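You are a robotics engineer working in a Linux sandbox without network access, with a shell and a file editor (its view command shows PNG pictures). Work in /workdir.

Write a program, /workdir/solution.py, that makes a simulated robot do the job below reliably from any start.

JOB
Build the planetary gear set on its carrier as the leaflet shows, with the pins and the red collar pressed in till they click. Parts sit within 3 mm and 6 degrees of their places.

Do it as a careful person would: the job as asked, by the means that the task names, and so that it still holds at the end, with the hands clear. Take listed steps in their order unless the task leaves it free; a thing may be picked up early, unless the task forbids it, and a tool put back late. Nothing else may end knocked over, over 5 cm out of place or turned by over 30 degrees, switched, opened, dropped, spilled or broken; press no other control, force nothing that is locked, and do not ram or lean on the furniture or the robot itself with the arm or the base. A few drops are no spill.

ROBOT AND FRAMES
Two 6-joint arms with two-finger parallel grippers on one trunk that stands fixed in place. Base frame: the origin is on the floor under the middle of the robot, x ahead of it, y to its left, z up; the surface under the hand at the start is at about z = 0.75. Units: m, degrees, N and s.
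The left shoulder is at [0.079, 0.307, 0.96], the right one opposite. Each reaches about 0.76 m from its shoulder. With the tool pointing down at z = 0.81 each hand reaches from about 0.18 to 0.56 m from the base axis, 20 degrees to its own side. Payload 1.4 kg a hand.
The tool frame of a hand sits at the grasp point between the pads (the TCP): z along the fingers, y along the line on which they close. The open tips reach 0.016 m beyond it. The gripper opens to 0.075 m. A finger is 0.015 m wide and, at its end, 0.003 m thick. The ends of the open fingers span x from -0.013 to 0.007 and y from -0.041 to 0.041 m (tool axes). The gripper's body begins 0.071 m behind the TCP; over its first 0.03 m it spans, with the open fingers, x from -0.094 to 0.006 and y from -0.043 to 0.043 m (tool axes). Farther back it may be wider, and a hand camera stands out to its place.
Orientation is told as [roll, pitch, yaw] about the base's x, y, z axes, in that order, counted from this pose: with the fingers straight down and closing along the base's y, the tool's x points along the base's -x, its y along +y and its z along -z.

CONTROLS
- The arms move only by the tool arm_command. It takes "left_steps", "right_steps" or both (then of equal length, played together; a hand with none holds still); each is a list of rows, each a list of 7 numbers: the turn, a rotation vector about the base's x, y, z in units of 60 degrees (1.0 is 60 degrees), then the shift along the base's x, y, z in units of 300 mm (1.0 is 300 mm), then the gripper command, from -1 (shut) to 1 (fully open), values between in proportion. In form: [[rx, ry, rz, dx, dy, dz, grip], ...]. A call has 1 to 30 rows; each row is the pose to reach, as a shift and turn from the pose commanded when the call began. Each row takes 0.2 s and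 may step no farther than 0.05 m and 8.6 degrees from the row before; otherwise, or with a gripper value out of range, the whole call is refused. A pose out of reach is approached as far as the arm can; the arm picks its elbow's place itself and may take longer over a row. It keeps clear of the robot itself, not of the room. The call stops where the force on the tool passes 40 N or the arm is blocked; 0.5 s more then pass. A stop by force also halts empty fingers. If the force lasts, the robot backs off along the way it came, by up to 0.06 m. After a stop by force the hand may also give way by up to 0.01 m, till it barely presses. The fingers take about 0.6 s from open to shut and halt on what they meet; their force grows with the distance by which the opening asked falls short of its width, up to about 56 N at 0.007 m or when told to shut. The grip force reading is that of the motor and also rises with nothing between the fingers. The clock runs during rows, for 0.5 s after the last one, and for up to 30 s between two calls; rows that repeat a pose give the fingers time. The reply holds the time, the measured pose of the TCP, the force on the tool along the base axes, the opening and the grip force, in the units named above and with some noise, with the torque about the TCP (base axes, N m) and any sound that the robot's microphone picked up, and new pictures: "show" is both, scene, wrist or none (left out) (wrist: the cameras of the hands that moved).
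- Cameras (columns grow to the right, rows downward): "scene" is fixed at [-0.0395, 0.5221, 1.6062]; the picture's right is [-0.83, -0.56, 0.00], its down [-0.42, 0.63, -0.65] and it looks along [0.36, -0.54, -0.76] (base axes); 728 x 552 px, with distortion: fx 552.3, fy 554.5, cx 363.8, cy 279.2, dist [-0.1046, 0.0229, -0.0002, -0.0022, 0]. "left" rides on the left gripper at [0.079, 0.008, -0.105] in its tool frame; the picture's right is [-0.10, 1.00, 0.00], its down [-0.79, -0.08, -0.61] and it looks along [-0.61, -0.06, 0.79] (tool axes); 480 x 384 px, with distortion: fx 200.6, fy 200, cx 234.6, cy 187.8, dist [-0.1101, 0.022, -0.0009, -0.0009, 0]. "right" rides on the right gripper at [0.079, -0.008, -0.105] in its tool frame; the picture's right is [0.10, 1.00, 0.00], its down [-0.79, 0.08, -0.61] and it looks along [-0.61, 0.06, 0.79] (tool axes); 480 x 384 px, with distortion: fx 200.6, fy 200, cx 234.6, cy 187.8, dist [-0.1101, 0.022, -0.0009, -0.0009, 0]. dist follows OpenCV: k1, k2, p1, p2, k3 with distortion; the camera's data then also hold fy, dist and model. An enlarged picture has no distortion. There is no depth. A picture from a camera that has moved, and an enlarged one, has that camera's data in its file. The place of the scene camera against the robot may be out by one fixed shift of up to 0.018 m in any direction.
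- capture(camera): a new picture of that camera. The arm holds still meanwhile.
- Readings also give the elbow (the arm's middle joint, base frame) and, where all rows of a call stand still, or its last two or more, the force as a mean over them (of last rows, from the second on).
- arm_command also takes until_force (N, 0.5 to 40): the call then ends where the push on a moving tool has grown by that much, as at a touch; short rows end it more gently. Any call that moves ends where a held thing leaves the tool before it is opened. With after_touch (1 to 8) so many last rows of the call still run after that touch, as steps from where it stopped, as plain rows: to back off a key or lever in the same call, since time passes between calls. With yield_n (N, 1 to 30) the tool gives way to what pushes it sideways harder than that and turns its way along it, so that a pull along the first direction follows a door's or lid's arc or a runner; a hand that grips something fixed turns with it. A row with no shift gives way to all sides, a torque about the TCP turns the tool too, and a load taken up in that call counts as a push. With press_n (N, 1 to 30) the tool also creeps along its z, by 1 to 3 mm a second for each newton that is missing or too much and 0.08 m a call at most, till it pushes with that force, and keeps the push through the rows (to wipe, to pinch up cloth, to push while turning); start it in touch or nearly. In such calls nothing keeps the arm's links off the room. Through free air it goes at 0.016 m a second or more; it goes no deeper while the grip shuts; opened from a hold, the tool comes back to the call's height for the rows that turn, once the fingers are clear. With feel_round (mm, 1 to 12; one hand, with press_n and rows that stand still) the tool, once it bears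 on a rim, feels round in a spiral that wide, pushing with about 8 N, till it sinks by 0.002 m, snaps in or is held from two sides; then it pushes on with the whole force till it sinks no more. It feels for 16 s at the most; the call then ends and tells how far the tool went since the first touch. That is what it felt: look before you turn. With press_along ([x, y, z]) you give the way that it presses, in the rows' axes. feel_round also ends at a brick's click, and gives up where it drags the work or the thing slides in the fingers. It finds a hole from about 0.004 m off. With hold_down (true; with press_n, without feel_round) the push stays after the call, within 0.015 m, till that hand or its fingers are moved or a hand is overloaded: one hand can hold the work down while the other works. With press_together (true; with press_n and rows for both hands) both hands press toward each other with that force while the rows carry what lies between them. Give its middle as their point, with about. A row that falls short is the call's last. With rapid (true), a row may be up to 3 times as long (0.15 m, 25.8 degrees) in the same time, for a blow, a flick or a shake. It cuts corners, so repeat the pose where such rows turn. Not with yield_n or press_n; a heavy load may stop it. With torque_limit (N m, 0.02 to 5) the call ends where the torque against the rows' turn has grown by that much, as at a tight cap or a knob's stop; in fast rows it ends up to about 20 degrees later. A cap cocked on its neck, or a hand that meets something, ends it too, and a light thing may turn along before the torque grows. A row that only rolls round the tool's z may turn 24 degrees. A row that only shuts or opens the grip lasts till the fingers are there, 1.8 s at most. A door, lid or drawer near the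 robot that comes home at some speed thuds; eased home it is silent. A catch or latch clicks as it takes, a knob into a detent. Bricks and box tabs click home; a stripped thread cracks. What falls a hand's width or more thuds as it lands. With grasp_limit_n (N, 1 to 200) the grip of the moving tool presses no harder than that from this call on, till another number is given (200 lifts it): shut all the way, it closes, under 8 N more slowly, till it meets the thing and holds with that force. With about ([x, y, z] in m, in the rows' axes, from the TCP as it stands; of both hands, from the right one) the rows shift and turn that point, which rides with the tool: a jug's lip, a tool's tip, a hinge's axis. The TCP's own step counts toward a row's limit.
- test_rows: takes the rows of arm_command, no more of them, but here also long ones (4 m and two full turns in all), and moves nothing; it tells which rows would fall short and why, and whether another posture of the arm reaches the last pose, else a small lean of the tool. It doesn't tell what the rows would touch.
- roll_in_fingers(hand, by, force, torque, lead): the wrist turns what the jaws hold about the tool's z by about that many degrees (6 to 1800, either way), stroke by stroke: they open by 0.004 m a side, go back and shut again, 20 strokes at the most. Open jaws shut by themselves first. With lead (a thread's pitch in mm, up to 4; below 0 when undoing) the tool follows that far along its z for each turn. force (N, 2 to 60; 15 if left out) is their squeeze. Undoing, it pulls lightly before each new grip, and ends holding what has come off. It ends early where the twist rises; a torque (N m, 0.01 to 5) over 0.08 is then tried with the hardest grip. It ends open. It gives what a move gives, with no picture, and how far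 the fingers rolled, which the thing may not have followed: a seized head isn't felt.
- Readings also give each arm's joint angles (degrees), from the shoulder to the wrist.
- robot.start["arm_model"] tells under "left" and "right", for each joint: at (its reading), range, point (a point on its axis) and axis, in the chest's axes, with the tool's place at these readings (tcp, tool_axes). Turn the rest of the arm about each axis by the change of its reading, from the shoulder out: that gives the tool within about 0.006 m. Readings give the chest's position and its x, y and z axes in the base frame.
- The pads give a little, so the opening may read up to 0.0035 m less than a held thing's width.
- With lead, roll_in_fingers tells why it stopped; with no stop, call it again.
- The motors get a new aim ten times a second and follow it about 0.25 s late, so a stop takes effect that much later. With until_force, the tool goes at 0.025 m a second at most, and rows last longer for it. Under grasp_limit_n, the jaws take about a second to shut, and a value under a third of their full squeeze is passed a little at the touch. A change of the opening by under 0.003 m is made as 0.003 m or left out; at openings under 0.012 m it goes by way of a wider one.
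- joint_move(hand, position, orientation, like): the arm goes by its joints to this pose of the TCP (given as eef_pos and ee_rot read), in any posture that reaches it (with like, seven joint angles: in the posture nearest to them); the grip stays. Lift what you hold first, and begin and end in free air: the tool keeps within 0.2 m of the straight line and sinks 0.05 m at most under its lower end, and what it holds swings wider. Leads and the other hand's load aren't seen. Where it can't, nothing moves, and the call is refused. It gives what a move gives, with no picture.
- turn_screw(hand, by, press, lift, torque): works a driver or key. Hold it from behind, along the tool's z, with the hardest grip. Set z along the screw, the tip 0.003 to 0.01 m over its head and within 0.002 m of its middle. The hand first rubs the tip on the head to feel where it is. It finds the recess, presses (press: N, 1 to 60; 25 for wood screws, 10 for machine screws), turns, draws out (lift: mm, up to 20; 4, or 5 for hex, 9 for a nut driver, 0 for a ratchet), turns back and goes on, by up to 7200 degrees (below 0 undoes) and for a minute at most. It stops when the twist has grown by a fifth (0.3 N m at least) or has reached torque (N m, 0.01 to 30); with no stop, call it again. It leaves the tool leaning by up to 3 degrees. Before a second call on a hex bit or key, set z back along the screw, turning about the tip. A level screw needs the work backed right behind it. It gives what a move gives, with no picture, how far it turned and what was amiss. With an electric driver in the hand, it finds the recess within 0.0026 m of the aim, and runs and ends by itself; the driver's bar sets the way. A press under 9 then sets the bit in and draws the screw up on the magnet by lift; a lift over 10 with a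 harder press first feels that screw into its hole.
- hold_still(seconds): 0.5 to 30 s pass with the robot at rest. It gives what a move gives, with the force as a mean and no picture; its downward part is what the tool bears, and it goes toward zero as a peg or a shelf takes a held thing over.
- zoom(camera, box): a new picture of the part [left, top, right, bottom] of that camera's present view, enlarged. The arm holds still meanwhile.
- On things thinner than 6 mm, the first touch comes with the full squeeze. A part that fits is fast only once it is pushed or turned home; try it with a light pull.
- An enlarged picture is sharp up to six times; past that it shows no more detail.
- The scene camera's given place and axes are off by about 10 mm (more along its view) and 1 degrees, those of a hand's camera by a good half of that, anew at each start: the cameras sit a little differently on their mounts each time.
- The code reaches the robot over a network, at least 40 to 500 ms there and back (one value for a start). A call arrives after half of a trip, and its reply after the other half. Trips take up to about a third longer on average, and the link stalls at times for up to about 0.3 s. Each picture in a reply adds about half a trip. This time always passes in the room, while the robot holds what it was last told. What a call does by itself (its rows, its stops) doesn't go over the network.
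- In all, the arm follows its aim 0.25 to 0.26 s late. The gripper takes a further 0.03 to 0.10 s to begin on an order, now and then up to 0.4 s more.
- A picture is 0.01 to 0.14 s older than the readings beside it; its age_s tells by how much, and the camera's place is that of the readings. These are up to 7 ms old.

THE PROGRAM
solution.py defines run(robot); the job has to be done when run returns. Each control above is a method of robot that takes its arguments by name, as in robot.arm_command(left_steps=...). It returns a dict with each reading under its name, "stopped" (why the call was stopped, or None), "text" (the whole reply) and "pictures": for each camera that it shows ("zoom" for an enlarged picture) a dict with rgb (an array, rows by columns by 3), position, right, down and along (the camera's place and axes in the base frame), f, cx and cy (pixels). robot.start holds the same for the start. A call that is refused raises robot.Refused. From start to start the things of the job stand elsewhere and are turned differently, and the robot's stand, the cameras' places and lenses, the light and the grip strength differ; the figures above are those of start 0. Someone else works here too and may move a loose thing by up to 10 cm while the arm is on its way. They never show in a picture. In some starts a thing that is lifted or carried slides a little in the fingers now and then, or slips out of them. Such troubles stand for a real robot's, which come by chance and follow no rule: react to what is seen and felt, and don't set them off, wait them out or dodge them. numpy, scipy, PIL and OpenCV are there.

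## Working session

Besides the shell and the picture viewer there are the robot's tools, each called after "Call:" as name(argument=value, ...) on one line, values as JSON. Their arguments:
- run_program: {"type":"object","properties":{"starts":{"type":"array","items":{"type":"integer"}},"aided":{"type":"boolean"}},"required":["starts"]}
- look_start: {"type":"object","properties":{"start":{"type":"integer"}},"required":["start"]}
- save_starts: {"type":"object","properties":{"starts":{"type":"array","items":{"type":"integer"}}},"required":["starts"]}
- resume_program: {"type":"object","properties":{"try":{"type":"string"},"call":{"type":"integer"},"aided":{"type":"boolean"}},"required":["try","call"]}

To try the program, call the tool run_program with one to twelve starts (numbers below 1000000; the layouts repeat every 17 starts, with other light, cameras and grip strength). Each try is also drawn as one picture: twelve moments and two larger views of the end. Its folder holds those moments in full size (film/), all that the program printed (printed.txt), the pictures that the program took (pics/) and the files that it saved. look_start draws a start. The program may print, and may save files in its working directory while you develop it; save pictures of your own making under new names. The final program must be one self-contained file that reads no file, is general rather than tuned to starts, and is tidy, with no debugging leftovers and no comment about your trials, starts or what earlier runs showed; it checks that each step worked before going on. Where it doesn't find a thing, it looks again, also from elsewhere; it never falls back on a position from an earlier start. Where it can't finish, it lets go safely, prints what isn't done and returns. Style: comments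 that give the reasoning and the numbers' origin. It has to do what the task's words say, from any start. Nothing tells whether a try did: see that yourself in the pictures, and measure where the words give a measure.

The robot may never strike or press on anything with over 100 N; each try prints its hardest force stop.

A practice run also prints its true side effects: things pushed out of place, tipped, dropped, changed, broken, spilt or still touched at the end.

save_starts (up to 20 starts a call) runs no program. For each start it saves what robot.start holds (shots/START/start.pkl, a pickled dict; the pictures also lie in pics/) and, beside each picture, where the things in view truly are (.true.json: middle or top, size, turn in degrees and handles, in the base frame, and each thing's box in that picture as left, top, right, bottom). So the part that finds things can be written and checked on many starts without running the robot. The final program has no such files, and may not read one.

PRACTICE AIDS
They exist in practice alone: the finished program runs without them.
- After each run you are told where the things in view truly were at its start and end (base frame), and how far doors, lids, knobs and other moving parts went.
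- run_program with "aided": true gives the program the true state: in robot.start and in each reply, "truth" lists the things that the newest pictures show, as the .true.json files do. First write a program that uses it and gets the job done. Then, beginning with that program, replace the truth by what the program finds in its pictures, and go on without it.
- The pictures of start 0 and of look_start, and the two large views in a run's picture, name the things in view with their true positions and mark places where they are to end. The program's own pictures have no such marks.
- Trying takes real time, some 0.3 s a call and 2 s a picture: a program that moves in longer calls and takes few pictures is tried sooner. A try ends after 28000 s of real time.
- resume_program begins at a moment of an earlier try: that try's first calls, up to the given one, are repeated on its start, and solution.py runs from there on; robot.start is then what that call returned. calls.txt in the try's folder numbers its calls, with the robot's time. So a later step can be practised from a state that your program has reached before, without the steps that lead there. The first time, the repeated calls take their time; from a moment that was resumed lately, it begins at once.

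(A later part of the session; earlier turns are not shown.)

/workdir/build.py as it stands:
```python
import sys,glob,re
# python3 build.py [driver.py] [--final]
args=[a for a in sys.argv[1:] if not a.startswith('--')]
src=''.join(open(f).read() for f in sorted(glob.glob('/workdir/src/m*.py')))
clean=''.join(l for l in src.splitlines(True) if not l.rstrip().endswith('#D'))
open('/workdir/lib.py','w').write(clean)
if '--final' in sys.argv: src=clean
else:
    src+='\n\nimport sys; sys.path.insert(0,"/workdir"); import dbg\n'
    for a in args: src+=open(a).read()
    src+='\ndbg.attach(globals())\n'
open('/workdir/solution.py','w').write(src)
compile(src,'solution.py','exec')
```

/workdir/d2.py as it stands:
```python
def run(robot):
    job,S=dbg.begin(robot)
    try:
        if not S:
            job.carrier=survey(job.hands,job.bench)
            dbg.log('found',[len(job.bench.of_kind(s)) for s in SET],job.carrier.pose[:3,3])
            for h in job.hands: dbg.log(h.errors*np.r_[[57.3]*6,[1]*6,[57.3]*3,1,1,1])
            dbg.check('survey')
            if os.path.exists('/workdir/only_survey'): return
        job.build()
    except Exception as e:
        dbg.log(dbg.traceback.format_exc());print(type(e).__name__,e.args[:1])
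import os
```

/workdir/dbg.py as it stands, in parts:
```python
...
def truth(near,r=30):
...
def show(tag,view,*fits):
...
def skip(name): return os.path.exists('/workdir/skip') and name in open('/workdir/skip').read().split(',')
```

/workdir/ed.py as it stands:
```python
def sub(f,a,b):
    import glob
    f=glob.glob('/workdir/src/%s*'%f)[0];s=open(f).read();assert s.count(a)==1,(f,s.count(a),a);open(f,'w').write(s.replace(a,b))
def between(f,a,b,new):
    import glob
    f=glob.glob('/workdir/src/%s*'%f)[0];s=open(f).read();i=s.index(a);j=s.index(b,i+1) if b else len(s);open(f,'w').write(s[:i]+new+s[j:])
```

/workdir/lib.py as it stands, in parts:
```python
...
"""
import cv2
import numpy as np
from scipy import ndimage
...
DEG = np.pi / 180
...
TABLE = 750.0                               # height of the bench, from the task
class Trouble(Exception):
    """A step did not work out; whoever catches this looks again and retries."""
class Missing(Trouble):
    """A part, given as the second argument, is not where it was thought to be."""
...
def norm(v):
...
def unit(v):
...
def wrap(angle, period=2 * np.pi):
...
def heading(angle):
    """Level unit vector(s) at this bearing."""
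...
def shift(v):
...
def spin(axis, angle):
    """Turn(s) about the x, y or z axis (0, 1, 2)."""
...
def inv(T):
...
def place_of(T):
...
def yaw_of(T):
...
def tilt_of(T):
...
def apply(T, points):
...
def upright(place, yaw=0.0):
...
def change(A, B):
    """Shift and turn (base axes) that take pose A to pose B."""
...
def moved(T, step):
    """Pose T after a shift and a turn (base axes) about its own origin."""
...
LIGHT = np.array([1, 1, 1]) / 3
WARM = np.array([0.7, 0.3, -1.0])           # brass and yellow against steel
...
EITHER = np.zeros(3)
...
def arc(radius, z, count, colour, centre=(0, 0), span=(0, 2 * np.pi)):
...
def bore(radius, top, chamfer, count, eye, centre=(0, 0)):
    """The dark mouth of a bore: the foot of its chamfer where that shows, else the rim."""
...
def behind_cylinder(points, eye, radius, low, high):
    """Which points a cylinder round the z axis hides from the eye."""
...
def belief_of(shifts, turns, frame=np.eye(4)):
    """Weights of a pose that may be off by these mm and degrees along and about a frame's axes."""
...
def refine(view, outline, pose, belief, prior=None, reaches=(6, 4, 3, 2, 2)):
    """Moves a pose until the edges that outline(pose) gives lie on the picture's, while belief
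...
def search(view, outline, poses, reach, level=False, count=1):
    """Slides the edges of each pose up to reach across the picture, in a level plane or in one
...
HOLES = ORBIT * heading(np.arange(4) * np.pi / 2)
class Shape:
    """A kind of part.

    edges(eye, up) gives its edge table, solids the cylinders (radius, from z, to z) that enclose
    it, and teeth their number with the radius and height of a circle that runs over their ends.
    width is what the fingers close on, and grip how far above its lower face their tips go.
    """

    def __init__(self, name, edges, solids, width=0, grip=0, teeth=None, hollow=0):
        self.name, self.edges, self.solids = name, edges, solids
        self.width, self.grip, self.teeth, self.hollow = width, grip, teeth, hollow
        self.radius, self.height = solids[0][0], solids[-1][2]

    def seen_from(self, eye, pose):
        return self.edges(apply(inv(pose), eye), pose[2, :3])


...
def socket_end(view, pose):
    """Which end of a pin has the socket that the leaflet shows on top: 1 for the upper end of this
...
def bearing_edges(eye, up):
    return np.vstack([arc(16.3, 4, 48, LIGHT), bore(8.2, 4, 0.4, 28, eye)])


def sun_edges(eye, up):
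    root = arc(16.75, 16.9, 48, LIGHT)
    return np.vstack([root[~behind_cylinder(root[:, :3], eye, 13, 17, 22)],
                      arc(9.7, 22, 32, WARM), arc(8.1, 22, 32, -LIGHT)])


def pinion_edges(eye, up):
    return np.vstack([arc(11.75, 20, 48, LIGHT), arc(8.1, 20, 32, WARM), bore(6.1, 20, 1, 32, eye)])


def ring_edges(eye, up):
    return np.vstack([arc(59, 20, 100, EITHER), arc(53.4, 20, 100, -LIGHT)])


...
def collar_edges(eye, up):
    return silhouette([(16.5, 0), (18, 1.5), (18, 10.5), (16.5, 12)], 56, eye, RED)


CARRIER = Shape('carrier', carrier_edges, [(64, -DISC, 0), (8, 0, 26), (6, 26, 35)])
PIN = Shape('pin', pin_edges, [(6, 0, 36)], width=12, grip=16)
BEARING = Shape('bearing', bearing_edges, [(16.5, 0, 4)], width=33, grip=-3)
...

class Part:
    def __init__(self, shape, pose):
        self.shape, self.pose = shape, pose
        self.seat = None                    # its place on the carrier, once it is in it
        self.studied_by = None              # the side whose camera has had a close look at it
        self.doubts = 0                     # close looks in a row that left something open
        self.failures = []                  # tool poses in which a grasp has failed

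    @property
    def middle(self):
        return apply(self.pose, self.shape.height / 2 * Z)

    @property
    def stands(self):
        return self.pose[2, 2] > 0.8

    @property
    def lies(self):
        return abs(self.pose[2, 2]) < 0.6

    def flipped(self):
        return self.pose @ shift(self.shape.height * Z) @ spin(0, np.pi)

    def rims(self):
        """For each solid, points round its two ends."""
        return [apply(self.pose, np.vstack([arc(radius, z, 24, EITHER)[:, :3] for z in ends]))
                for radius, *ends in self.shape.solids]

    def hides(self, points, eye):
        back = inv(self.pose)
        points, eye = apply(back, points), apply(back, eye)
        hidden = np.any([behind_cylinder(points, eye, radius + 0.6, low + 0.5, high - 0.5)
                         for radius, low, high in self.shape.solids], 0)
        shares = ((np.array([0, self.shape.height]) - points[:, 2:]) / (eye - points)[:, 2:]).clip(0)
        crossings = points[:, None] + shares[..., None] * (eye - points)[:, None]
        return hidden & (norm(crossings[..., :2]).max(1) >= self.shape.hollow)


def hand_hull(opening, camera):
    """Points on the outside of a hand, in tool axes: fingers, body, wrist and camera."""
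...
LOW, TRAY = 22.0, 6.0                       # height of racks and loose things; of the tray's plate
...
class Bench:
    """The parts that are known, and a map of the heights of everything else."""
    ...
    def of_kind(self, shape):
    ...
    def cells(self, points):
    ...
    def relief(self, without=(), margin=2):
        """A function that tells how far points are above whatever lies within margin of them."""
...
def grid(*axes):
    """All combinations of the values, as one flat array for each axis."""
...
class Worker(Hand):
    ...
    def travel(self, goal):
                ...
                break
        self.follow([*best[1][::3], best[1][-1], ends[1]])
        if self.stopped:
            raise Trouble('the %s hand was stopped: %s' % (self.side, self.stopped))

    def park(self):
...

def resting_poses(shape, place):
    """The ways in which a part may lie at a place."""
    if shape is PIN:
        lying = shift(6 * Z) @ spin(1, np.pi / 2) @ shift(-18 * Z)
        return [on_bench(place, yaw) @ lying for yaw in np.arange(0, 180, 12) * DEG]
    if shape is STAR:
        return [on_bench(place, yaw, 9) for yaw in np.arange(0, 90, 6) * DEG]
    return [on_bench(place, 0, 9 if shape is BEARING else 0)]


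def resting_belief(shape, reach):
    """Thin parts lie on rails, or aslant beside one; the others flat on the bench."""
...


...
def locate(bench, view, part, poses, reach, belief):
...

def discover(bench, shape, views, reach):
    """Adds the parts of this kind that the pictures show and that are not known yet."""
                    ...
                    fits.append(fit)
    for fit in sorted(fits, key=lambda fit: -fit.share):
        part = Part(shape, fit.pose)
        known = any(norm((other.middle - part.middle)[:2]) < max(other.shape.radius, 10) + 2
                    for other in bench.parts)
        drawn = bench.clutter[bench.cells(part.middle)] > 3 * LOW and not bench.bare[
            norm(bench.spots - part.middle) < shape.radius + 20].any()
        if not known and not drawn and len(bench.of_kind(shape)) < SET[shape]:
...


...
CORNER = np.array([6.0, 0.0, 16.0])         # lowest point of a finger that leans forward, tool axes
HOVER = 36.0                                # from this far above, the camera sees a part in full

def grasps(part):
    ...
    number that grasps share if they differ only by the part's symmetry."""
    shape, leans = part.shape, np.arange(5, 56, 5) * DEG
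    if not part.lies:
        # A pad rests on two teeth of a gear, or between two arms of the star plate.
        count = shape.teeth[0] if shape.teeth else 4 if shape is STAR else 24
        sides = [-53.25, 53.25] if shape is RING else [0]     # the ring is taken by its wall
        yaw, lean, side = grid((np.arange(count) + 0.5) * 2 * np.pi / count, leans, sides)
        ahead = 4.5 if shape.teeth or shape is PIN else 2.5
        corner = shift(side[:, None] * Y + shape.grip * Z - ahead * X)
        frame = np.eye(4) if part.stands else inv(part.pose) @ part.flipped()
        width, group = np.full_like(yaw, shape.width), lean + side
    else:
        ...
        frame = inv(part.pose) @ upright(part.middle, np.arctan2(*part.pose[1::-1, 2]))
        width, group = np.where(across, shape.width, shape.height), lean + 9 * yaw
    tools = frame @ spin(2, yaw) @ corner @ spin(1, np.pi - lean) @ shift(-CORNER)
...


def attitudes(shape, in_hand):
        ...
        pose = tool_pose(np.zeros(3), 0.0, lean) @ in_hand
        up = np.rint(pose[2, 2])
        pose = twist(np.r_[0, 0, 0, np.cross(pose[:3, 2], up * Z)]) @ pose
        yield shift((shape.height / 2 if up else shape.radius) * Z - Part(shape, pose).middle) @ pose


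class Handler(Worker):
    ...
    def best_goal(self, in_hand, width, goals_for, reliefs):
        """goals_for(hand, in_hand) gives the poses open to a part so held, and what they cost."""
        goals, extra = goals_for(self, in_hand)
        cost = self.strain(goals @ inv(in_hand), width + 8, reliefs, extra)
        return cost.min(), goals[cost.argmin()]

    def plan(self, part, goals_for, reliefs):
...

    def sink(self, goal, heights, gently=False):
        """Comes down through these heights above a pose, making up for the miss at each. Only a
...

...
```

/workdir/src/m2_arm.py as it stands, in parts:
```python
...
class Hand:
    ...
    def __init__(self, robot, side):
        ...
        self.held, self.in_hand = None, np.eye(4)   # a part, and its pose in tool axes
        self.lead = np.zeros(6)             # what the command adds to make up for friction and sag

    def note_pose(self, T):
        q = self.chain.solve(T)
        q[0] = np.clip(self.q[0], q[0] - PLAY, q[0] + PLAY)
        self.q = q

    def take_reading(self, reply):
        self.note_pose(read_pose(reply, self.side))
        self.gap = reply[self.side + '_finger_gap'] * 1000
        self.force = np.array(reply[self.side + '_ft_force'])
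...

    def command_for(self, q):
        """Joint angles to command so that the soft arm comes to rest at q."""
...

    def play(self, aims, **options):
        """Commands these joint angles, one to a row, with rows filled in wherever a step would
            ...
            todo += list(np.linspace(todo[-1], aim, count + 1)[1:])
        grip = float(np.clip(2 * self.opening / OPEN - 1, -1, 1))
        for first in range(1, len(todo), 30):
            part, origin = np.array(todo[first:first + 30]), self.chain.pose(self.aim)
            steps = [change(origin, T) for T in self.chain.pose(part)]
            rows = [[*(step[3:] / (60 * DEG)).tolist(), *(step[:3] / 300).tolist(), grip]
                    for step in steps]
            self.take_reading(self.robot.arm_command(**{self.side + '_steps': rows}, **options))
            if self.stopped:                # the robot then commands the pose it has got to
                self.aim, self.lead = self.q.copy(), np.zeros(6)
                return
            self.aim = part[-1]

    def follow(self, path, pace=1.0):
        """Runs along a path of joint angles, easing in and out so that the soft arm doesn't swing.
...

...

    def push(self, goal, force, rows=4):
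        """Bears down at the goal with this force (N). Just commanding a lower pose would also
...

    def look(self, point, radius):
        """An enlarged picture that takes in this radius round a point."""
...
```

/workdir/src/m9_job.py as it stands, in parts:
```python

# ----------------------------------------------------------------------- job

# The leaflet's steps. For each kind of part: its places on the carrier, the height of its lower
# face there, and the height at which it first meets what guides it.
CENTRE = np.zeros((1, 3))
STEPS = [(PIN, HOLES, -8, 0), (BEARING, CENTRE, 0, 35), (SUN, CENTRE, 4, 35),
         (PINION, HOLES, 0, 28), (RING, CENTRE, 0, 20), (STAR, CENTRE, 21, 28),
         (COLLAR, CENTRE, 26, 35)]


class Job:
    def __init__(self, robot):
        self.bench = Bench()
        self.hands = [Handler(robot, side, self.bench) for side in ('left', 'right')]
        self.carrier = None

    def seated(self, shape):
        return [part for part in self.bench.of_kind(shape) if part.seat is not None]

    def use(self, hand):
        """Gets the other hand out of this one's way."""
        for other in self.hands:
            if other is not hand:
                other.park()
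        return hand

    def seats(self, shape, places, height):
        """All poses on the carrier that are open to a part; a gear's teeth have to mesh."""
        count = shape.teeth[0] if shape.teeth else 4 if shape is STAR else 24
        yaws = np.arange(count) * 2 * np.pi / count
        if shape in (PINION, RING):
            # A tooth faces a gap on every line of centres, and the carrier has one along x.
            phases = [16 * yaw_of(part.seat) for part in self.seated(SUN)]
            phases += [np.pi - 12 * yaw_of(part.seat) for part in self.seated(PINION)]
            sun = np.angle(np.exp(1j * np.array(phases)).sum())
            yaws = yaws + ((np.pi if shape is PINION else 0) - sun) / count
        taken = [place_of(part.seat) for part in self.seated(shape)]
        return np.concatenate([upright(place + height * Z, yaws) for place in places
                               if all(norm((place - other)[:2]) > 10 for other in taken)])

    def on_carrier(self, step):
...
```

View /workdir/v/a.png

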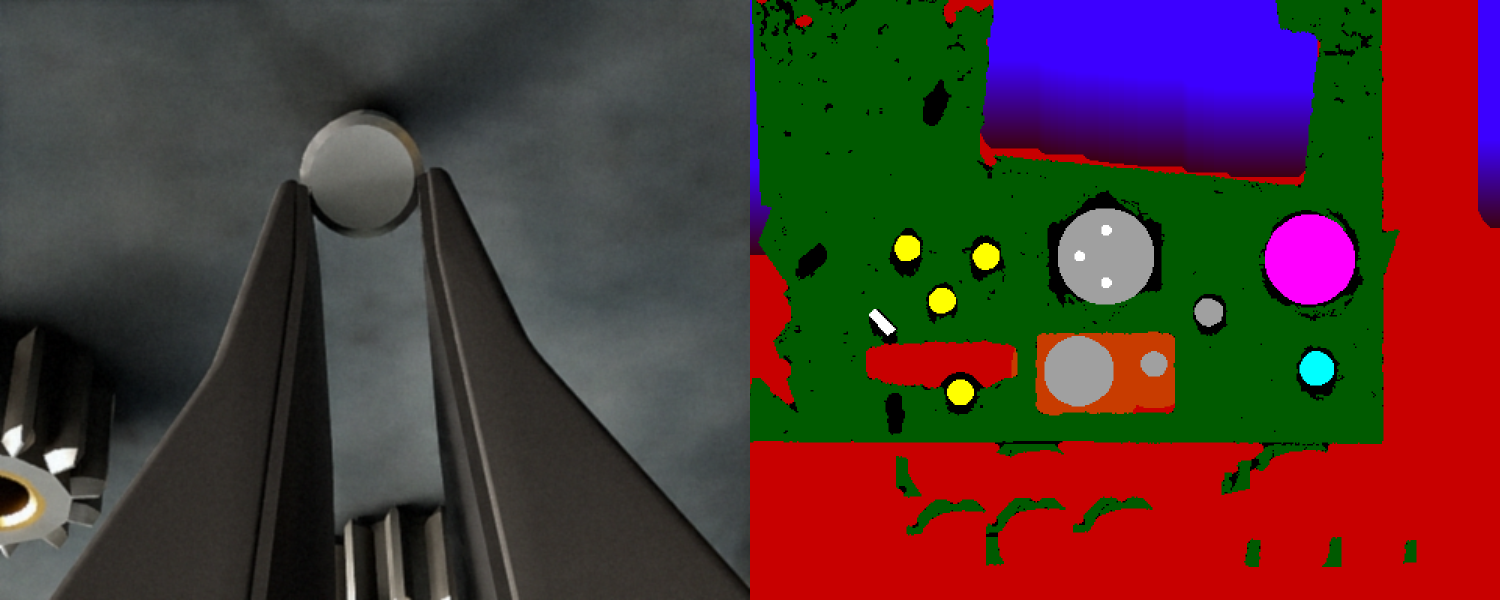

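```bash
cd /workdir && cp -r src src_bak1 && python3 - <<'E'
from ed import *
# ---- shapes
sub('m4','''    return np.vstack([arc(16.3, 4, 48, LIGHT), bore(8.2, 4, 0.4, 28, eye)])''','''    return np.vstack([arc(16.5, 4, 48, LIGHT), bore(8.3, 4, 0.4, 28, eye)])''')
between('m4','def sun_edges','def pinion_edges','''def sun_edges(eye, up):
    root = arc(17.1, 16.5, 48, LIGHT)
    return np.vstack([root[~behind_cylinder(root[:, :3], eye, 13, 17, 22)],
                      arc(9.9, 22, 32, WARM), arc(8.15, 22, 32, -LIGHT)])


''')
sub('m4','arc(11.75, 20, 48, LIGHT), arc(8.1, 20, 32, WARM), bore(6.1,','arc(11.9, 20, 48, LIGHT), arc(8.2, 20, 32, WARM), bore(6.15,')
sub('m4','arc(59, 20, 100, EITHER), arc(53.4, 20, 100, -LIGHT)','arc(58.7, 20, 100, EITHER), arc(53, 20, 100, -LIGHT)')
sub('m4','[(16.5, 0), (18, 1.5), (18, 10.5), (16.5, 12)]','[(16.6, 0), (18.1, 1.5), (18.1, 10.5), (16.6, 12)]')
between('m4','    edges(eye, up) gives its edge table','    def seen_from','''    edges(eye, up) gives its edge table, solids the cylinders (radius, from z, to z) that enclose
    it, and teeth their number with the radius and height of a circle that runs over their ends.
    hold tells what width the fingers close on, and how far their lowest corners go ahead of the
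    part's axis and above its lower face. weight is in N, reckoned for steel.
    """

    def __init__(self, name, edges, solids, hold=(0, 0, 0), weight=0, teeth=None, hollow=0):
        self.name, self.edges, self.solids = name, edges, solids
        self.hold, self.weight, self.teeth, self.hollow = hold, weight, teeth, hollow
        self.radius, self.height = solids[0][0], solids[-1][2]
        self.size = max(self.radius, self.height / 2)

''')
between('m4',"PIN = Shape(","class Part:","""PIN = Shape('pin', pin_edges, [(6, 0, 36)], (12, 4.5, 16), 0.3)
BEARING = Shape('bearing', bearing_edges, [(16.5, 0, 4)], (33, 4, -2.5), 0.2)
SUN = Shape('centre gear', sun_edges, [(22, 0, 16.5), (12.4, 16.5, 22)], (43, 7, 4), 1.4,
            teeth=(16, 18.7, 16.2))
PINION = Shape('pinion', pinion_edges, [(16.5, 0, 20)], (32, 7, 7), 0.8, teeth=(12, 13.5, 19.5))
RING = Shape('ring gear', ring_edges, [(59, 0, 20)], (13, 13, 6), 4.6,
             teeth=(40, 51.5, 19.5), hollow=47.5)
STAR = Shape('star plate', star_edges, [(46, 0, 5)], (40, 3, -1), 1.0)
COLLAR = Shape('collar', collar_edges, [(18, 0, 12)], (36, 5, 2), 0.3)


""")
between('m4',"        self.seat = None ","    @property","""        self.seat = None                    # its place on the carrier, once it is in it
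        self.studied_by = None              # the side whose camera has had a close look at it
        self.doubts = 0                     # close looks in a row that left something open
        self.moves = 0                      # how often it has been put down on the bench
        self.failures = []                  # tool poses in which a grasp has failed

""")
# ---- arm
between('m2','    def command_for(','    def play(','''    @property
    def load(self):
        return self.held.shape.weight if self.held else 0.0

    def command_for(self, q, push=0.0):
        """Joint angles to command so that the soft arm comes to rest at q, bears its load and
        pushes down with this force (N). Just commanding a lower pose would also shove sideways,
        so each joint is bent by what it yields."""
        force = (self.load - push) * Z
        lever = self.chain.pose(q)[:3, :3] @ place_of(self.in_hand)
        q = q + self.chain.jacobian(q).T @ np.r_[force, np.cross(lever, force)] / STIFFNESS
        q = self.chain.solve(moved(self.chain.pose(q), self.lead))
        return np.clip(q, self.chain.low + 0.5 * DEG, self.chain.high - 0.5 * DEG)

    def send(self, steps, **options):
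        grip = float(np.clip(2 * self.opening / OPEN - 1, -1, 1))
        rows = [[*(step[3:] / (60 * DEG)).tolist(), *(step[:3] / 300).tolist(), grip]
                for step in steps]
        self.take_reading(self.robot.arm_command(**{self.side + '_steps': rows}, **options))
        if self.stopped:                    # the robot then commands the pose it has got to
            self.aim, self.lead = self.q.copy(), np.zeros(6)

    def check_hold(self):
        if self.held and self.gap < self.held_gap - 5:
            part = self.held
            part.pose = self.tool() @ self.in_hand
            self.held, self.in_hand = None, np.eye(4)
            raise Missing('the %s slipped out of the fingers' % part.shape.name, part)

''')
between('m2',"        grip = float(np.clip(2 * self.opening / OPEN - 1, -1, 1))\n        for first","    def follow(","""        for first in range(1, len(todo), 30):
            aims, origin = np.array(todo[first:first + 30]), self.chain.pose(self.aim)
            self.send([change(origin, T) for T in self.chain.pose(aims)], **options)
            if not self.stopped:
                self.aim = aims[-1]
            self.check_hold()
            if self.stopped:
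                return

""")
between('m2','    def push(','    def look(','''    def push(self, goal, force):
        self.play(np.linspace(self.aim, self.command_for(self.joints(goal), force), 5)[1:])

    def feel_in(self, force):
        """Has the robot feel round on a rim, and then push down till nothing sinks any more."""
        self.send(np.zeros((3, 6)), press_n=force, feel_round=4, press_along=[0, 0, -1])
        dbg.log('FEEL', [v for k, v in dbg.P.last.items() if 'first touch' in k])  #D
        self.check_hold()

    def grip(self, opening):
        self.opening = opening
        self.play([self.aim] * 2)

''')
sub('m2',"        self.lead = np.zeros(6)             # what","        self.held_gap = 0.0\n        self.lead = np.zeros(6)             # what")
# ---- travel
sub('m6',"""        self.follow([*best[1][::3], best[1][-1], ends[1]])
        if self.stopped:
            raise Trouble('the %s hand was stopped: %s' % (self.side, self.stopped))
""","""        self.lead = np.zeros(6)
        self.follow([*best[1][::3], best[1][-1], ends[1]])
        dbg.log('   travel', self.side, dbg.d6(goal, self.tool()), self.force)  #D
        # Friction leaves the arm up to 3 N and 12 mm off its goal.
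        if self.stopped or norm(self.force + self.load * Z) > 8:
            raise Trouble('the %s hand met something on its way' % self.side)
        if abs(self.q - ends[1]).max() > 2 * DEG:
            self.aim = self.command_for(self.q)     # the robot's command was not the one meant
            self.follow([ends[1]])
""")
# ---- discovery
between('m7','def resting_poses','def resting_belief','''def resting_poses(shape, place):
    """The ways in which a part lies at a place when it is left alone."""
    if shape is PIN:
        lying = shift(6 * Z) @ spin(1, np.pi / 2) @ shift(-18 * Z)
        return [on_bench(place, yaw) @ lying for yaw in np.arange(0, 180, 12) * DEG]
    if shape is STAR:
        return [on_bench(place, yaw, 9) for yaw in np.arange(0, 90, 6) * DEG]
    return [on_bench(place, 0, 9 if shape is BEARING else 0)]


''')
between('m7','def discover','    for fit in sorted','''def discover(bench, shape, views, reach, poses_at=resting_poses, shunned=()):
    """Adds the parts of this kind that the pictures show and that are not known yet."""
    fits = []
    for view in views:
        found = search(view, lambda pose: shape.seen_from(view.eye, pose),
                       poses_at(shape, view.target), reach, level=True, count=SET[shape] + 1)
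        for score, pose in found:
            if score > (0.25 if shape.teeth else 0.5 if shape is STAR else 0.68):
                fit = examine(bench, view, shape, pose, resting_belief(shape, 5), bench.parts)
                if fit and (fit.toothed if shape.teeth else fit.share > 0.6):
                    fits.append(fit)
''')
sub('m7','''                    for other in bench.parts)
        drawn''','''                    for other in bench.parts)
        known |= any(norm((place - part.middle)[:2]) < 10 for place in shunned)
        drawn''')
# ---- handling
sub('m8','''        ahead = 4.5 if shape.teeth or shape is PIN else 2.5
        corner = shift(side[:, None] * Y + shape.grip * Z - ahead * X)
''','''        corner = shift(side[:, None] * Y + depth * Z - ahead * X)
''')
sub('m8','''    shape, leans = part.shape, np.arange(5, 56, 5) * DEG
''','''    shape, leans = part.shape, np.arange(5, 56, 5) * DEG
    width, ahead, depth = shape.hold
''')
sub('m8','np.full_like(yaw, shape.width), lean + side','np.full_like(yaw, width), lean + side')
sub('m8','np.where(across, shape.width, shape.height)','np.where(across, width, shape.height)')
sub('m8','sides = [-53.25, 53.25]','sides = [-52, 52]')
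between('m8','    def sink(',None,'''    def sink(self, goal, heights):
        """Comes down through these heights above a pose, making up for the miss at each. Only a
        steady descent keeps the joints' friction steady. It stops where something holds it back
        with some 4 N. Gives the height reached."""
        for k, height in enumerate(heights):
            stage = shift(height * Z) @ goal
            self.go(stage)
            lag = self.tool()[2, 3] - stage[2, 3]
            dbg.log('   sink', height, dbg.d6(stage, self.tool()), self.force, self.gap)  #D
            if self.stopped or (lag > 2 and self.force[2] + self.load > 3) or (k and lag > 8):
                break
            self.correct(stage)
        return height + lag

    def rise(self, height):
        self.go(shift(height * Z) @ self.tool())

    def spot(self, view, part, reach, beliefs):
        """Finds a loose part within reach of its last pose, and notes where it is now. A later,
        looser belief has to explain the picture clearly better than the first."""
        turns = np.array([0, -12, -6, 6, 12] if part.lies or part.shape is STAR else [0]) * DEG
        poses = upright(part.middle, turns) @ shift(-part.middle) @ part.pose
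        fits = [locate(self.bench, view, part, poses, reach, belief) for belief in beliefs]
        merits = [fit.share - 0.08 * k if fit else 0 for k, fit in enumerate(fits)]
        fit = fits[np.argmax(merits)]
        dbg.show('spot', view, fit or dbg.LAST)  #D
        dbg.log('spot', part.shape.name, np.array(merits) * 10, fit and dbg.d6(part.pose, fit.pose), part.middle, dbg.truth(part.middle))  #D
        if not fit:
            raise Missing('the %s is not where it was' % part.shape.name, part)
        part.pose = fit.pose

    def study(self, part):
        """Takes a close look at a part: from above, or aslant to see a pin's end."""
        shape, sides = part.shape, [Z]
        if shape is PIN:
            sides = unit(Z + (np.outer([1, -1], part.pose[:3, 2]) if part.lies
                              else 0.6 * heading(np.arange(12) * np.pi / 6)))
        view = self.inspect(part.middle, shape.size + 18, 150 + shape.size, part.doubts, sides)
        part.doubts += 1
        if not view:
            raise Trouble('the %s cannot be seen from near' % shape.name)
        self.spot(view, part, 14, [resting_belief(shape, 8), belief_of(15, 12)])
        if shape is PIN:
            end = socket_end(view, part.pose)
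            if not end:
                raise Trouble('the ends of a pin could not be told apart')
            if end < 0:
                part.pose = part.flipped()
        part.studied_by, part.doubts = self.side, 0

    def home_in(self, part):
        """Looks at a part from between the fingers. This view may be flat, so it says little
        about the distance, and that stays as it was."""
        view = self.look(part.middle, part.shape.size + 14)
        self.spot(view, part, 9, [belief_of([1.5, 1.5, 1], [1, 1, 5])])

    def measure(self, view, swings=(0,)):
        """Finds the held part in a picture, and notes how it sits in the fingers. It may have swung
        between the pads by about one of these angles (degrees)."""
        part, pads = self.held, view.tool @ shift(PADS)
        # The smaller a part, the less its apparent size tells about its distance.
        facing = upright(np.zeros(3), yaw_of(view.tool))
        belief = belief_of([part.shape.radius / 20, 1.5, 1.5], [3, 3, 8], facing)
        poses = pads @ spin(1, np.array(swings) * DEG) @ shift(-PADS) @ self.in_hand
        fits = [locate(self.bench, view, part, [pose], 8, belief) for pose in poses]
        fit = max(filter(None, fits), key=lambda fit: fit.agree.sum(), default=None)
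        dbg.log('held', len(swings), fit and fit.support, fit and dbg.d6(view.tool @ self.in_hand, fit.pose), self.gap, dbg.truth(place_of(poses[0])))  #D
        if fit:
            self.in_hand = inv(view.tool) @ fit.pose
        part.pose = view.tool @ self.in_hand
        return fit

    def pick(self, part, in_hand, width):
        dbg.log('PICK', self.side, part.shape.name, dbg.tp(part.pose @ inv(in_hand)))  #D
        self.opening, part.studied_by = width + 16, None
        part.failures.append(part.pose @ inv(in_hand))      # until it has worked
        self.travel(shift(HOVER * Z) @ part.pose @ inv(in_hand))
        for heights in ([HOVER, 27, 20, 15, 12], [9, 6, 4, 2, 0]):
            self.home_in(part)
            goal = part.pose @ inv(in_hand)
            height = self.sink(goal, heights)
            if height > heights[-1] + 6:
                raise Trouble('the fingers could not get down to the %s' % part.shape.name)
        if height > 1.5:
            self.sink(goal, [0, -1])
        self.grip(0)
        dbg.log('gripped', self.gap, dbg.d6(goal, self.tool()))  #D
        # The pads give, so the gap reads up to 3.5 mm less than the width.
        if not -5 < self.gap - width < 3:
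            self.grip(width + 16)
            raise Trouble('the fingers missed the %s' % part.shape.name)
        self.held, self.held_gap, self.in_hand = part, self.gap, inv(self.tool()) @ part.pose
        self.rise(HOVER)
        dbg.log('lifted', self.gap, self.force, self.in_hand[:3, 3])  #D

    def carry(self, goals_for, reliefs, height):
        """Brings the held part to this height above the easiest of the goals, and gives that goal.
        Where the part is then seen to have swung in the fingers, the goal is chosen anew."""
        part = self.held
        for _ in range(3):
            before = self.in_hand
            cost, goal = self.best_goal(before, self.gap, goals_for, reliefs)
            dbg.log('CARRY', cost, dbg.tp(goal @ inv(before)))  #D
            if cost == np.inf:
                raise Trouble('the %s cannot be put down as it is held' % part.shape.name)
            self.travel(shift(height * Z) @ goal @ inv(before))
            view = self.look(Part(part.shape, self.tool() @ before).middle, part.shape.size + 16)
            fit = self.measure(view) or self.measure(view, np.arange(-90, 91, 7.5))
            dbg.show('carry', view, fit or dbg.LAST)  #D
            if tilt_of(inv(before) @ self.in_hand) < 7 * DEG:
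                break
        return goal

    def let_go(self, room):
        """Takes the strain off the arm, opens by this much and draws the hand up."""
        part = self.held
        part.pose = self.tool() @ self.in_hand
        self.held, self.in_hand, self.lead = None, np.eye(4), np.zeros(6)
        self.go(self.tool())
        self.grip(self.gap + room)
        self.rise(HOVER)

    def set_down(self, goals_for, reliefs):
        part = self.held
        pose = self.carry(goals_for, reliefs, 30)
        heights = np.r_[26, 19, 13, 8, 4, 2:-11:-2]
        height = self.sink(pose @ inv(self.in_hand), heights)
        dbg.log('touched', height)  #D
        if height > 8:
            self.bench.clutter[norm(self.bench.spots - on_bench(place_of(pose))[:3, 3]) < 30] = LOW
            raise Trouble('something is in the way of the %s' % part.shape.name)
        self.let_go(24)
        part.pose, part.moves, part.failures = pose, part.moves + 1, []
''')
sub('m8',"HOVER = 36.0 ","PADS = np.array([0.0, 0.0, 10.0])           # about where the pads bear on a part\nHOVER = 36.0 ")
sub('m8','''        up = np.rint(pose[2, 2])
''','''        up = np.rint(pose[2, 2])
        if up < 1 and shape is not PIN:
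            continue
''')
sub('m8','''        goals, extra = goals_for(self, in_hand)
        cost =''','''        goals, extra = goals_for(self, in_hand)
        if not len(goals):
            return np.inf, np.eye(4)
        cost =''')
open('src/m9_job.py','w').write('''

# ----------------------------------------------------------------------- job

# The leaflet's steps. For each kind of part: its places on the carrier, and three heights of its
# lower face above the disc: in its seat, where it first meets its guide, and from where it slides
# home by itself (None for the parts that are pressed in).
Step = namedtuple('Step', 'shape places seat entry slides')
CENTRE = np.zeros((1, 3))
STEPS = [Step(PIN, HOLES, -8, 0, None), Step(BEARING, CENTRE, 0, 35, 16),
         Step(SUN, CENTRE, 4, 35, 23), Step(PINION, HOLES, 0, 28, 16),
         Step(RING, CENTRE, 0, 20, 15), Step(STAR, CENTRE, 21, 28, 25),
         Step(COLLAR, CENTRE, 26, 35, None)]


def standing_poses(shape, place):
    return [on_bench(place)]


class Job:
    def __init__(self, robot):
        self.bench = Bench()
        self.hands = [Handler(robot, side, self.bench) for side in ('left', 'right')]
        self.setbacks = (Trouble, robot.Refused)
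        self.carrier = None
        self.phase = 0.0                    # the centre gear's turn, at a full circle to a tooth
        self.missed = []                    # places at which a part was looked for in vain
        self.sweeps = 0

    def seated(self, shape):
        return [part for part in self.bench.of_kind(shape) if part.seat is not None]

    def use(self, hand):
        """Gets the other hand out of this one's way."""
        for other in self.hands:
            if other is not hand:
                other.park()
        return hand

    def on_carrier(self, step):
        """Goals in all the seats that are open to a part; a gear's teeth have to mesh."""
        shape = step.shape
        count = shape.teeth[0] if shape.teeth else 4 if shape is STAR else 24
        yaws = np.arange(count) * 2 * np.pi / count
        if shape in (PINION, RING):
            # On each line of centres a tooth faces a gap, and all tooth counts divide by four.
            yaws = yaws + (np.pi * (shape is PINION) - self.phase) / count
        taken = [place_of(part.seat) for part in self.seated(shape)]
        goals = self.carrier.pose @ np.concatenate(
            [upright(place + step.seat * Z, yaws) for place in step.places
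             if all(norm((place - other)[:2]) > 10 for other in taken)])
        return lambda hand, in_hand: (goals, 0)

    def on_bench(self, part):
        """Goals on bare mat near the carrier, where a part can be taken anew."""
        bench = self.bench
        spots = bench.spots[::10, ::10].reshape(-1, 3)
        taken = bench.relief([part], 0)(bench.spots) < -1
        room = ndimage.distance_transform_edt(~taken)[bench.cells(spots)] * bench.CELL
        cost = norm(spots - place_of(self.carrier.pose)) / 80
        cost += (part.shape.radius + 45 - room).clip(0) / 5
        best = np.argsort(cost)[:60]
        which, yaw = grid(best, np.arange(24) * 15 * DEG)

        def goals_for(hand, in_hand):
            ways = list(attitudes(part.shape, in_hand))
            goals = np.reshape([upright(spots[which], yaw) @ way for way in ways], (-1, 4, 4))
            # Upright is best. A lying part is stood up most easily with its top toward the arm.
            away = (goals[:, :3, 2] * unit(place_of(goals) - hand.chain.base)).sum(1)
            up = goals[:, 2, 2]
            return goals, np.tile(cost[which], len(ways)) + 20 * (1 - up) + 4 * away * (up < 0.5)
        return goals_for

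    def reliefs(self, part):
        return [self.bench.relief([part], margin) for margin in (2, 6, 12)]

    def choose(self, parts, goals_of):
        """The cost, grasp, width, hand and part by which a goal is most easily reached."""
        options = []
        for part in parts:
            goals_for, reliefs = goals_of(part), self.reliefs(part)
            options += [(*hand.plan(part, goals_for, reliefs), hand, part) for hand in self.hands]
        dbg.log('options', np.array([o[0] for o in options]))  #D
        return min(options, key=lambda option: option[0], default=(np.inf, *[None] * 4))

    def sight(self, hand):
        """Takes a picture of the carrier and the held part. Gives the view and the carrier's pose
        as this hand sees it now, which takes out the play in its joints."""
        carrier = self.carrier
        view = hand.look(place_of(carrier.pose) + 15 * Z, 78)
        held = None  #D
        if hand.held:
            hand.measure(view)
            held = dbg.LAST  #D
        outline = self.bench.outline(view, CARRIER, [carrier])
        fit = refine(view, outline, carrier.pose, belief_of([2, 2, 1], [0.3, 0.3, 1]),
                     reaches=(9, 6, 4, 3, 2, 2))
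        dbg.show('sight', view, fit, held)  #D
        dbg.log('carrier', fit.support, len(fit.edges), dbg.d6(carrier.pose, fit.pose))  #D
        return view, fit.pose if fit.support > 0.4 else carrier.pose

    def height_seen(self, hand, seat):
        """How high the held part is above its seat; infinite if it is beside it."""
        miss = change(self.sight(hand)[1] @ seat, hand.held.pose)
        dbg.log('miss', miss[:3], miss[3:] / DEG, dbg.truth(hand.held.middle))  #D
        return miss[2] if norm(miss[:2]) < 7 else np.inf

    def press_in(self, hand, step, seat, goal):
        """Presses till the part clicks; pins take about 14 N and the collar 10 N. Beyond 25 N a
        part slides in the fingers."""
        entry = step.entry - step.seat
        height = hand.sink(goal, entry + np.arange(1, -10, -2))
        dbg.log('reached', height, 'entry', entry)  #D
        for felt in (False, True):
            for force in (8, 12, 16, 20, 23):
                if hand.clicked:
                    break
                hand.push(goal, force)
                dbg.log('push', force, dbg.d6(goal, hand.tool()), hand.force, hand.clicked)  #D
            clicked = hand.clicked
            hand.push(goal, 2)
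            height = self.height_seen(hand, seat)
            if clicked or felt:
                return clicked and height < entry - 3
            hand.feel_in(6)
            goal = shift((place_of(hand.tool()) - place_of(goal)) * [1, 1, 0]) @ goal

    def slide_on(self, hand, step, seat, goal):
        """Lowers the part as far as the fingers have room, feeling round where it catches."""
        entry, slides = step.entry - step.seat, step.slides - step.seat
        above = self.bench.relief([hand.held], 0)
        crowding = -above(apply(goal, hand_hull(hand.gap + 6, hand.mount()))).min()
        lowest = np.clip(crowding, -2, slides - 4)
        height = hand.sink(goal, np.linspace(entry + 1, lowest, int((entry - lowest) / 3) + 2))
        dbg.log('reached', height, 'entry', entry, 'lowest', lowest)  #D
        height = self.height_seen(hand, seat)
        for _ in range(3):
            if height < max(lowest, 0) + 3:
                break
            hand.feel_in(5)
            before, height = height, self.height_seen(hand, seat)
            if height > before - 2:
                break
        return height < slides

    def insert(self, hand, step):
        part, entry = hand.held, step.entry - step.seat
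        # What the camera judges worst is the held part's distance, so later tries vary that.
        for offset in (0, 2, -2):
            seat = inv(self.carrier.pose) @ hand.carry(
                self.on_carrier(step), self.reliefs(part), entry + 21)
            dbg.log('INSERT', part.shape.name, seat[:3, 3])  #D
            aside = shift(offset * heading(yaw_of(hand.tool())))
            for heights in ([18, 15, 12], [9, 7, 5], [3]):
                goal = aside @ self.sight(hand)[1] @ seat @ inv(hand.in_hand)
                hand.sink(goal, entry + np.array(heights))
            if (self.slide_on if step.slides else self.press_in)(hand, step, seat, goal):
                hand.let_go(8)
                return self.confirm(hand, step, part, seat)
            hand.go(shift((entry + 15) * Z) @ goal)
        raise Trouble('the %s does not go in' % part.shape.name)

    def confirm(self, hand, step, part, seat):
        """Looks whether a part that has been let go is in its seat. One that is stuck on its way
        is noted where it is, to be taken anew."""
        shape, belief = part.shape, belief_of([0.7, 0.7, 3], [3, 3, 8])
        for look in range(3):
            if look:
                hand.inspect(place_of(self.carrier.pose), 80, 200, look - 1)
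            view, carrier = self.sight(hand)
            fits = [examine(self.bench, view, shape, shift(height * Z) @ carrier @ seat, belief, [part])
                    for height in np.arange(0, step.entry - step.seat + 2, 2.5)]
            fit = max(filter(None, fits), key=lambda fit: fit.share, default=None)
            dbg.show('seat', view, fit or dbg.LAST)  #D
            dbg.log('SEATED', fit and fit.support, fit and dbg.d6(carrier @ seat, fit.pose), dbg.truth(place_of(carrier @ seat) + shape.height / 2 * Z))  #D
            if fit:
                break
        else:
            if step.slides:
                raise Missing('the %s is not in its seat' % shape.name, part)
        if fit and step.slides:
            part.pose = self.carrier.pose @ inv(carrier) @ fit.pose
            if fit.pose[2, 3] - (carrier @ seat)[2, 3] > 3:
                raise Trouble('the %s is stuck above its seat' % shape.name)
        part.seat, part.pose = seat, self.carrier.pose @ seat
        if shape in (SUN, PINION):
            self.read_phase(hand)

    def read_phase(self, hand):
        """Looks from above at how the meshed gears stand."""
        if hand.inspect(place_of(self.carrier.pose), 80, 200):
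            view, carrier = self.sight(hand)
            total = 0
            for part in self.seated(SUN) + self.seated(PINION):
                clarity, pose = self.bench.teeth(view, part.shape, carrier @ part.seat, [part])
                turn = part.shape.teeth[0] * yaw_of(inv(carrier) @ pose)
                total += clarity ** 2 * np.exp(1j * (turn if part.shape is SUN else np.pi - turn))
                dbg.log('phase', clarity, wrap(turn if part.shape is SUN else np.pi - turn) / DEG)  #D
            self.phase = np.angle(total)

    def advance(self, step):
        """Takes the next move toward getting one more part of this step in its place: straight
        there if that is easy enough, else to a spot from which it will be."""
        loose = [part for part in self.bench.of_kind(step.shape) if part.seat is None]
        if not loose:
            return self.hunt(step.shape)
        loose = [part for part in loose if part.studied_by] or loose
        cost, in_hand, width, hand, part = self.choose(
            [part for part in loose if part.stands], lambda part: self.on_carrier(step))
        direct = part is not None and cost < 45 + 25 * part.moves
        if not direct:
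            cost, in_hand, width, hand, part = self.choose(loose, self.on_bench)
        if cost == np.inf:
            raise Missing('no hand reaches the %s' % step.shape.name, part)
        self.use(hand)
        if part.studied_by != hand.side:
            return hand.study(part)
        hand.pick(part, in_hand, width)
        if direct:
            self.insert(hand, step)
        else:
            hand.set_down(self.on_bench(part), self.reliefs(part))

    def hunt(self, shape, place=None):
        """Looks for a missing part: round its last place, and then all over the bench."""
        bench, known = self.bench, len(self.bench.of_kind(shape))
        # What has twice looked like a part from afar and not from near is passed over at first.
        shunned = [spot for spot in self.missed if (norm(self.missed - spot) < 10).sum() > 1]

        def found(views, shunned):
            for poses_at in (resting_poses, standing_poses):
                discover(bench, shape, views, 170, poses_at, shunned)
                if len(bench.of_kind(shape)) > known:
                    dbg.log('FOUND', shape.name, bench.parts[-1].middle, dbg.truth(bench.parts[-1].middle))  #D
                    return True

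        if place is not None:
            offsets = [0 * X, 0 * X, *110 * heading(np.arange(5) * 0.4 * np.pi)]
            for k, offset in enumerate(offsets):
                spot = place_of(on_bench(place + offset, height=10))
                hand = self.use(min(self.hands, key=lambda hand: norm(hand.chain.base - spot)))
                view = hand.inspect(spot, 130, 290, k == 1)
                if view: dbg.show('hunt', view)  #D
                if view and found([view], shunned):
                    return
        views = []
        self.sweeps += 1
        for hand in self.hands:
            views += sweep(self.use(hand), (75, -40, 35)[self.sweeps % 3])
        if not found(views, shunned) and not found(views, ()):
            raise Trouble('a %s cannot be found' % shape.name)

    def clear_hands(self):
        """After a setback: backs off, and puts down whatever is still held."""
        for hand in self.hands:
            if hand.tool()[2, 3] < TABLE + 110:
                hand.lead = np.zeros(6)
                hand.rise(25)
            if hand.held:
                hand.set_down(self.on_bench(hand.held), self.reliefs(hand.held))

    def build(self):
        """Works through the leaflet. Every move begins with a look, so after a setback it simply
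        goes on from what is then seen."""
        for step in STEPS:
            if dbg.skip(step.shape.name): continue  #D
            setbacks, upset, lost = 0, False, None
            while len(self.seated(step.shape)) < len(step.places):
                try:
                    if upset:
                        self.clear_hands()
                        upset = False
                    elif lost:
                        part, lost = lost, None
                        self.hunt(part.shape, part.middle)
                    else:
                        self.advance(step)
                except self.setbacks as setback:
                    dbg.log('TROUBLE', setback.args[0])  #D
                    setbacks, upset = setbacks + 1, True
                    if isinstance(setback, Missing):
                        lost = setback.args[1]
                        self.bench.parts.remove(lost)
                        self.missed.append(lost.middle)
                    if setbacks > 5 + 3 * len(step.places):
                        raise
''')
sub('m1','import cv2\n','from collections import namedtuple\n\nimport cv2\n')
E
echo -n "" > skip; python3 build.py d2.py
```

```text
(no output)
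```

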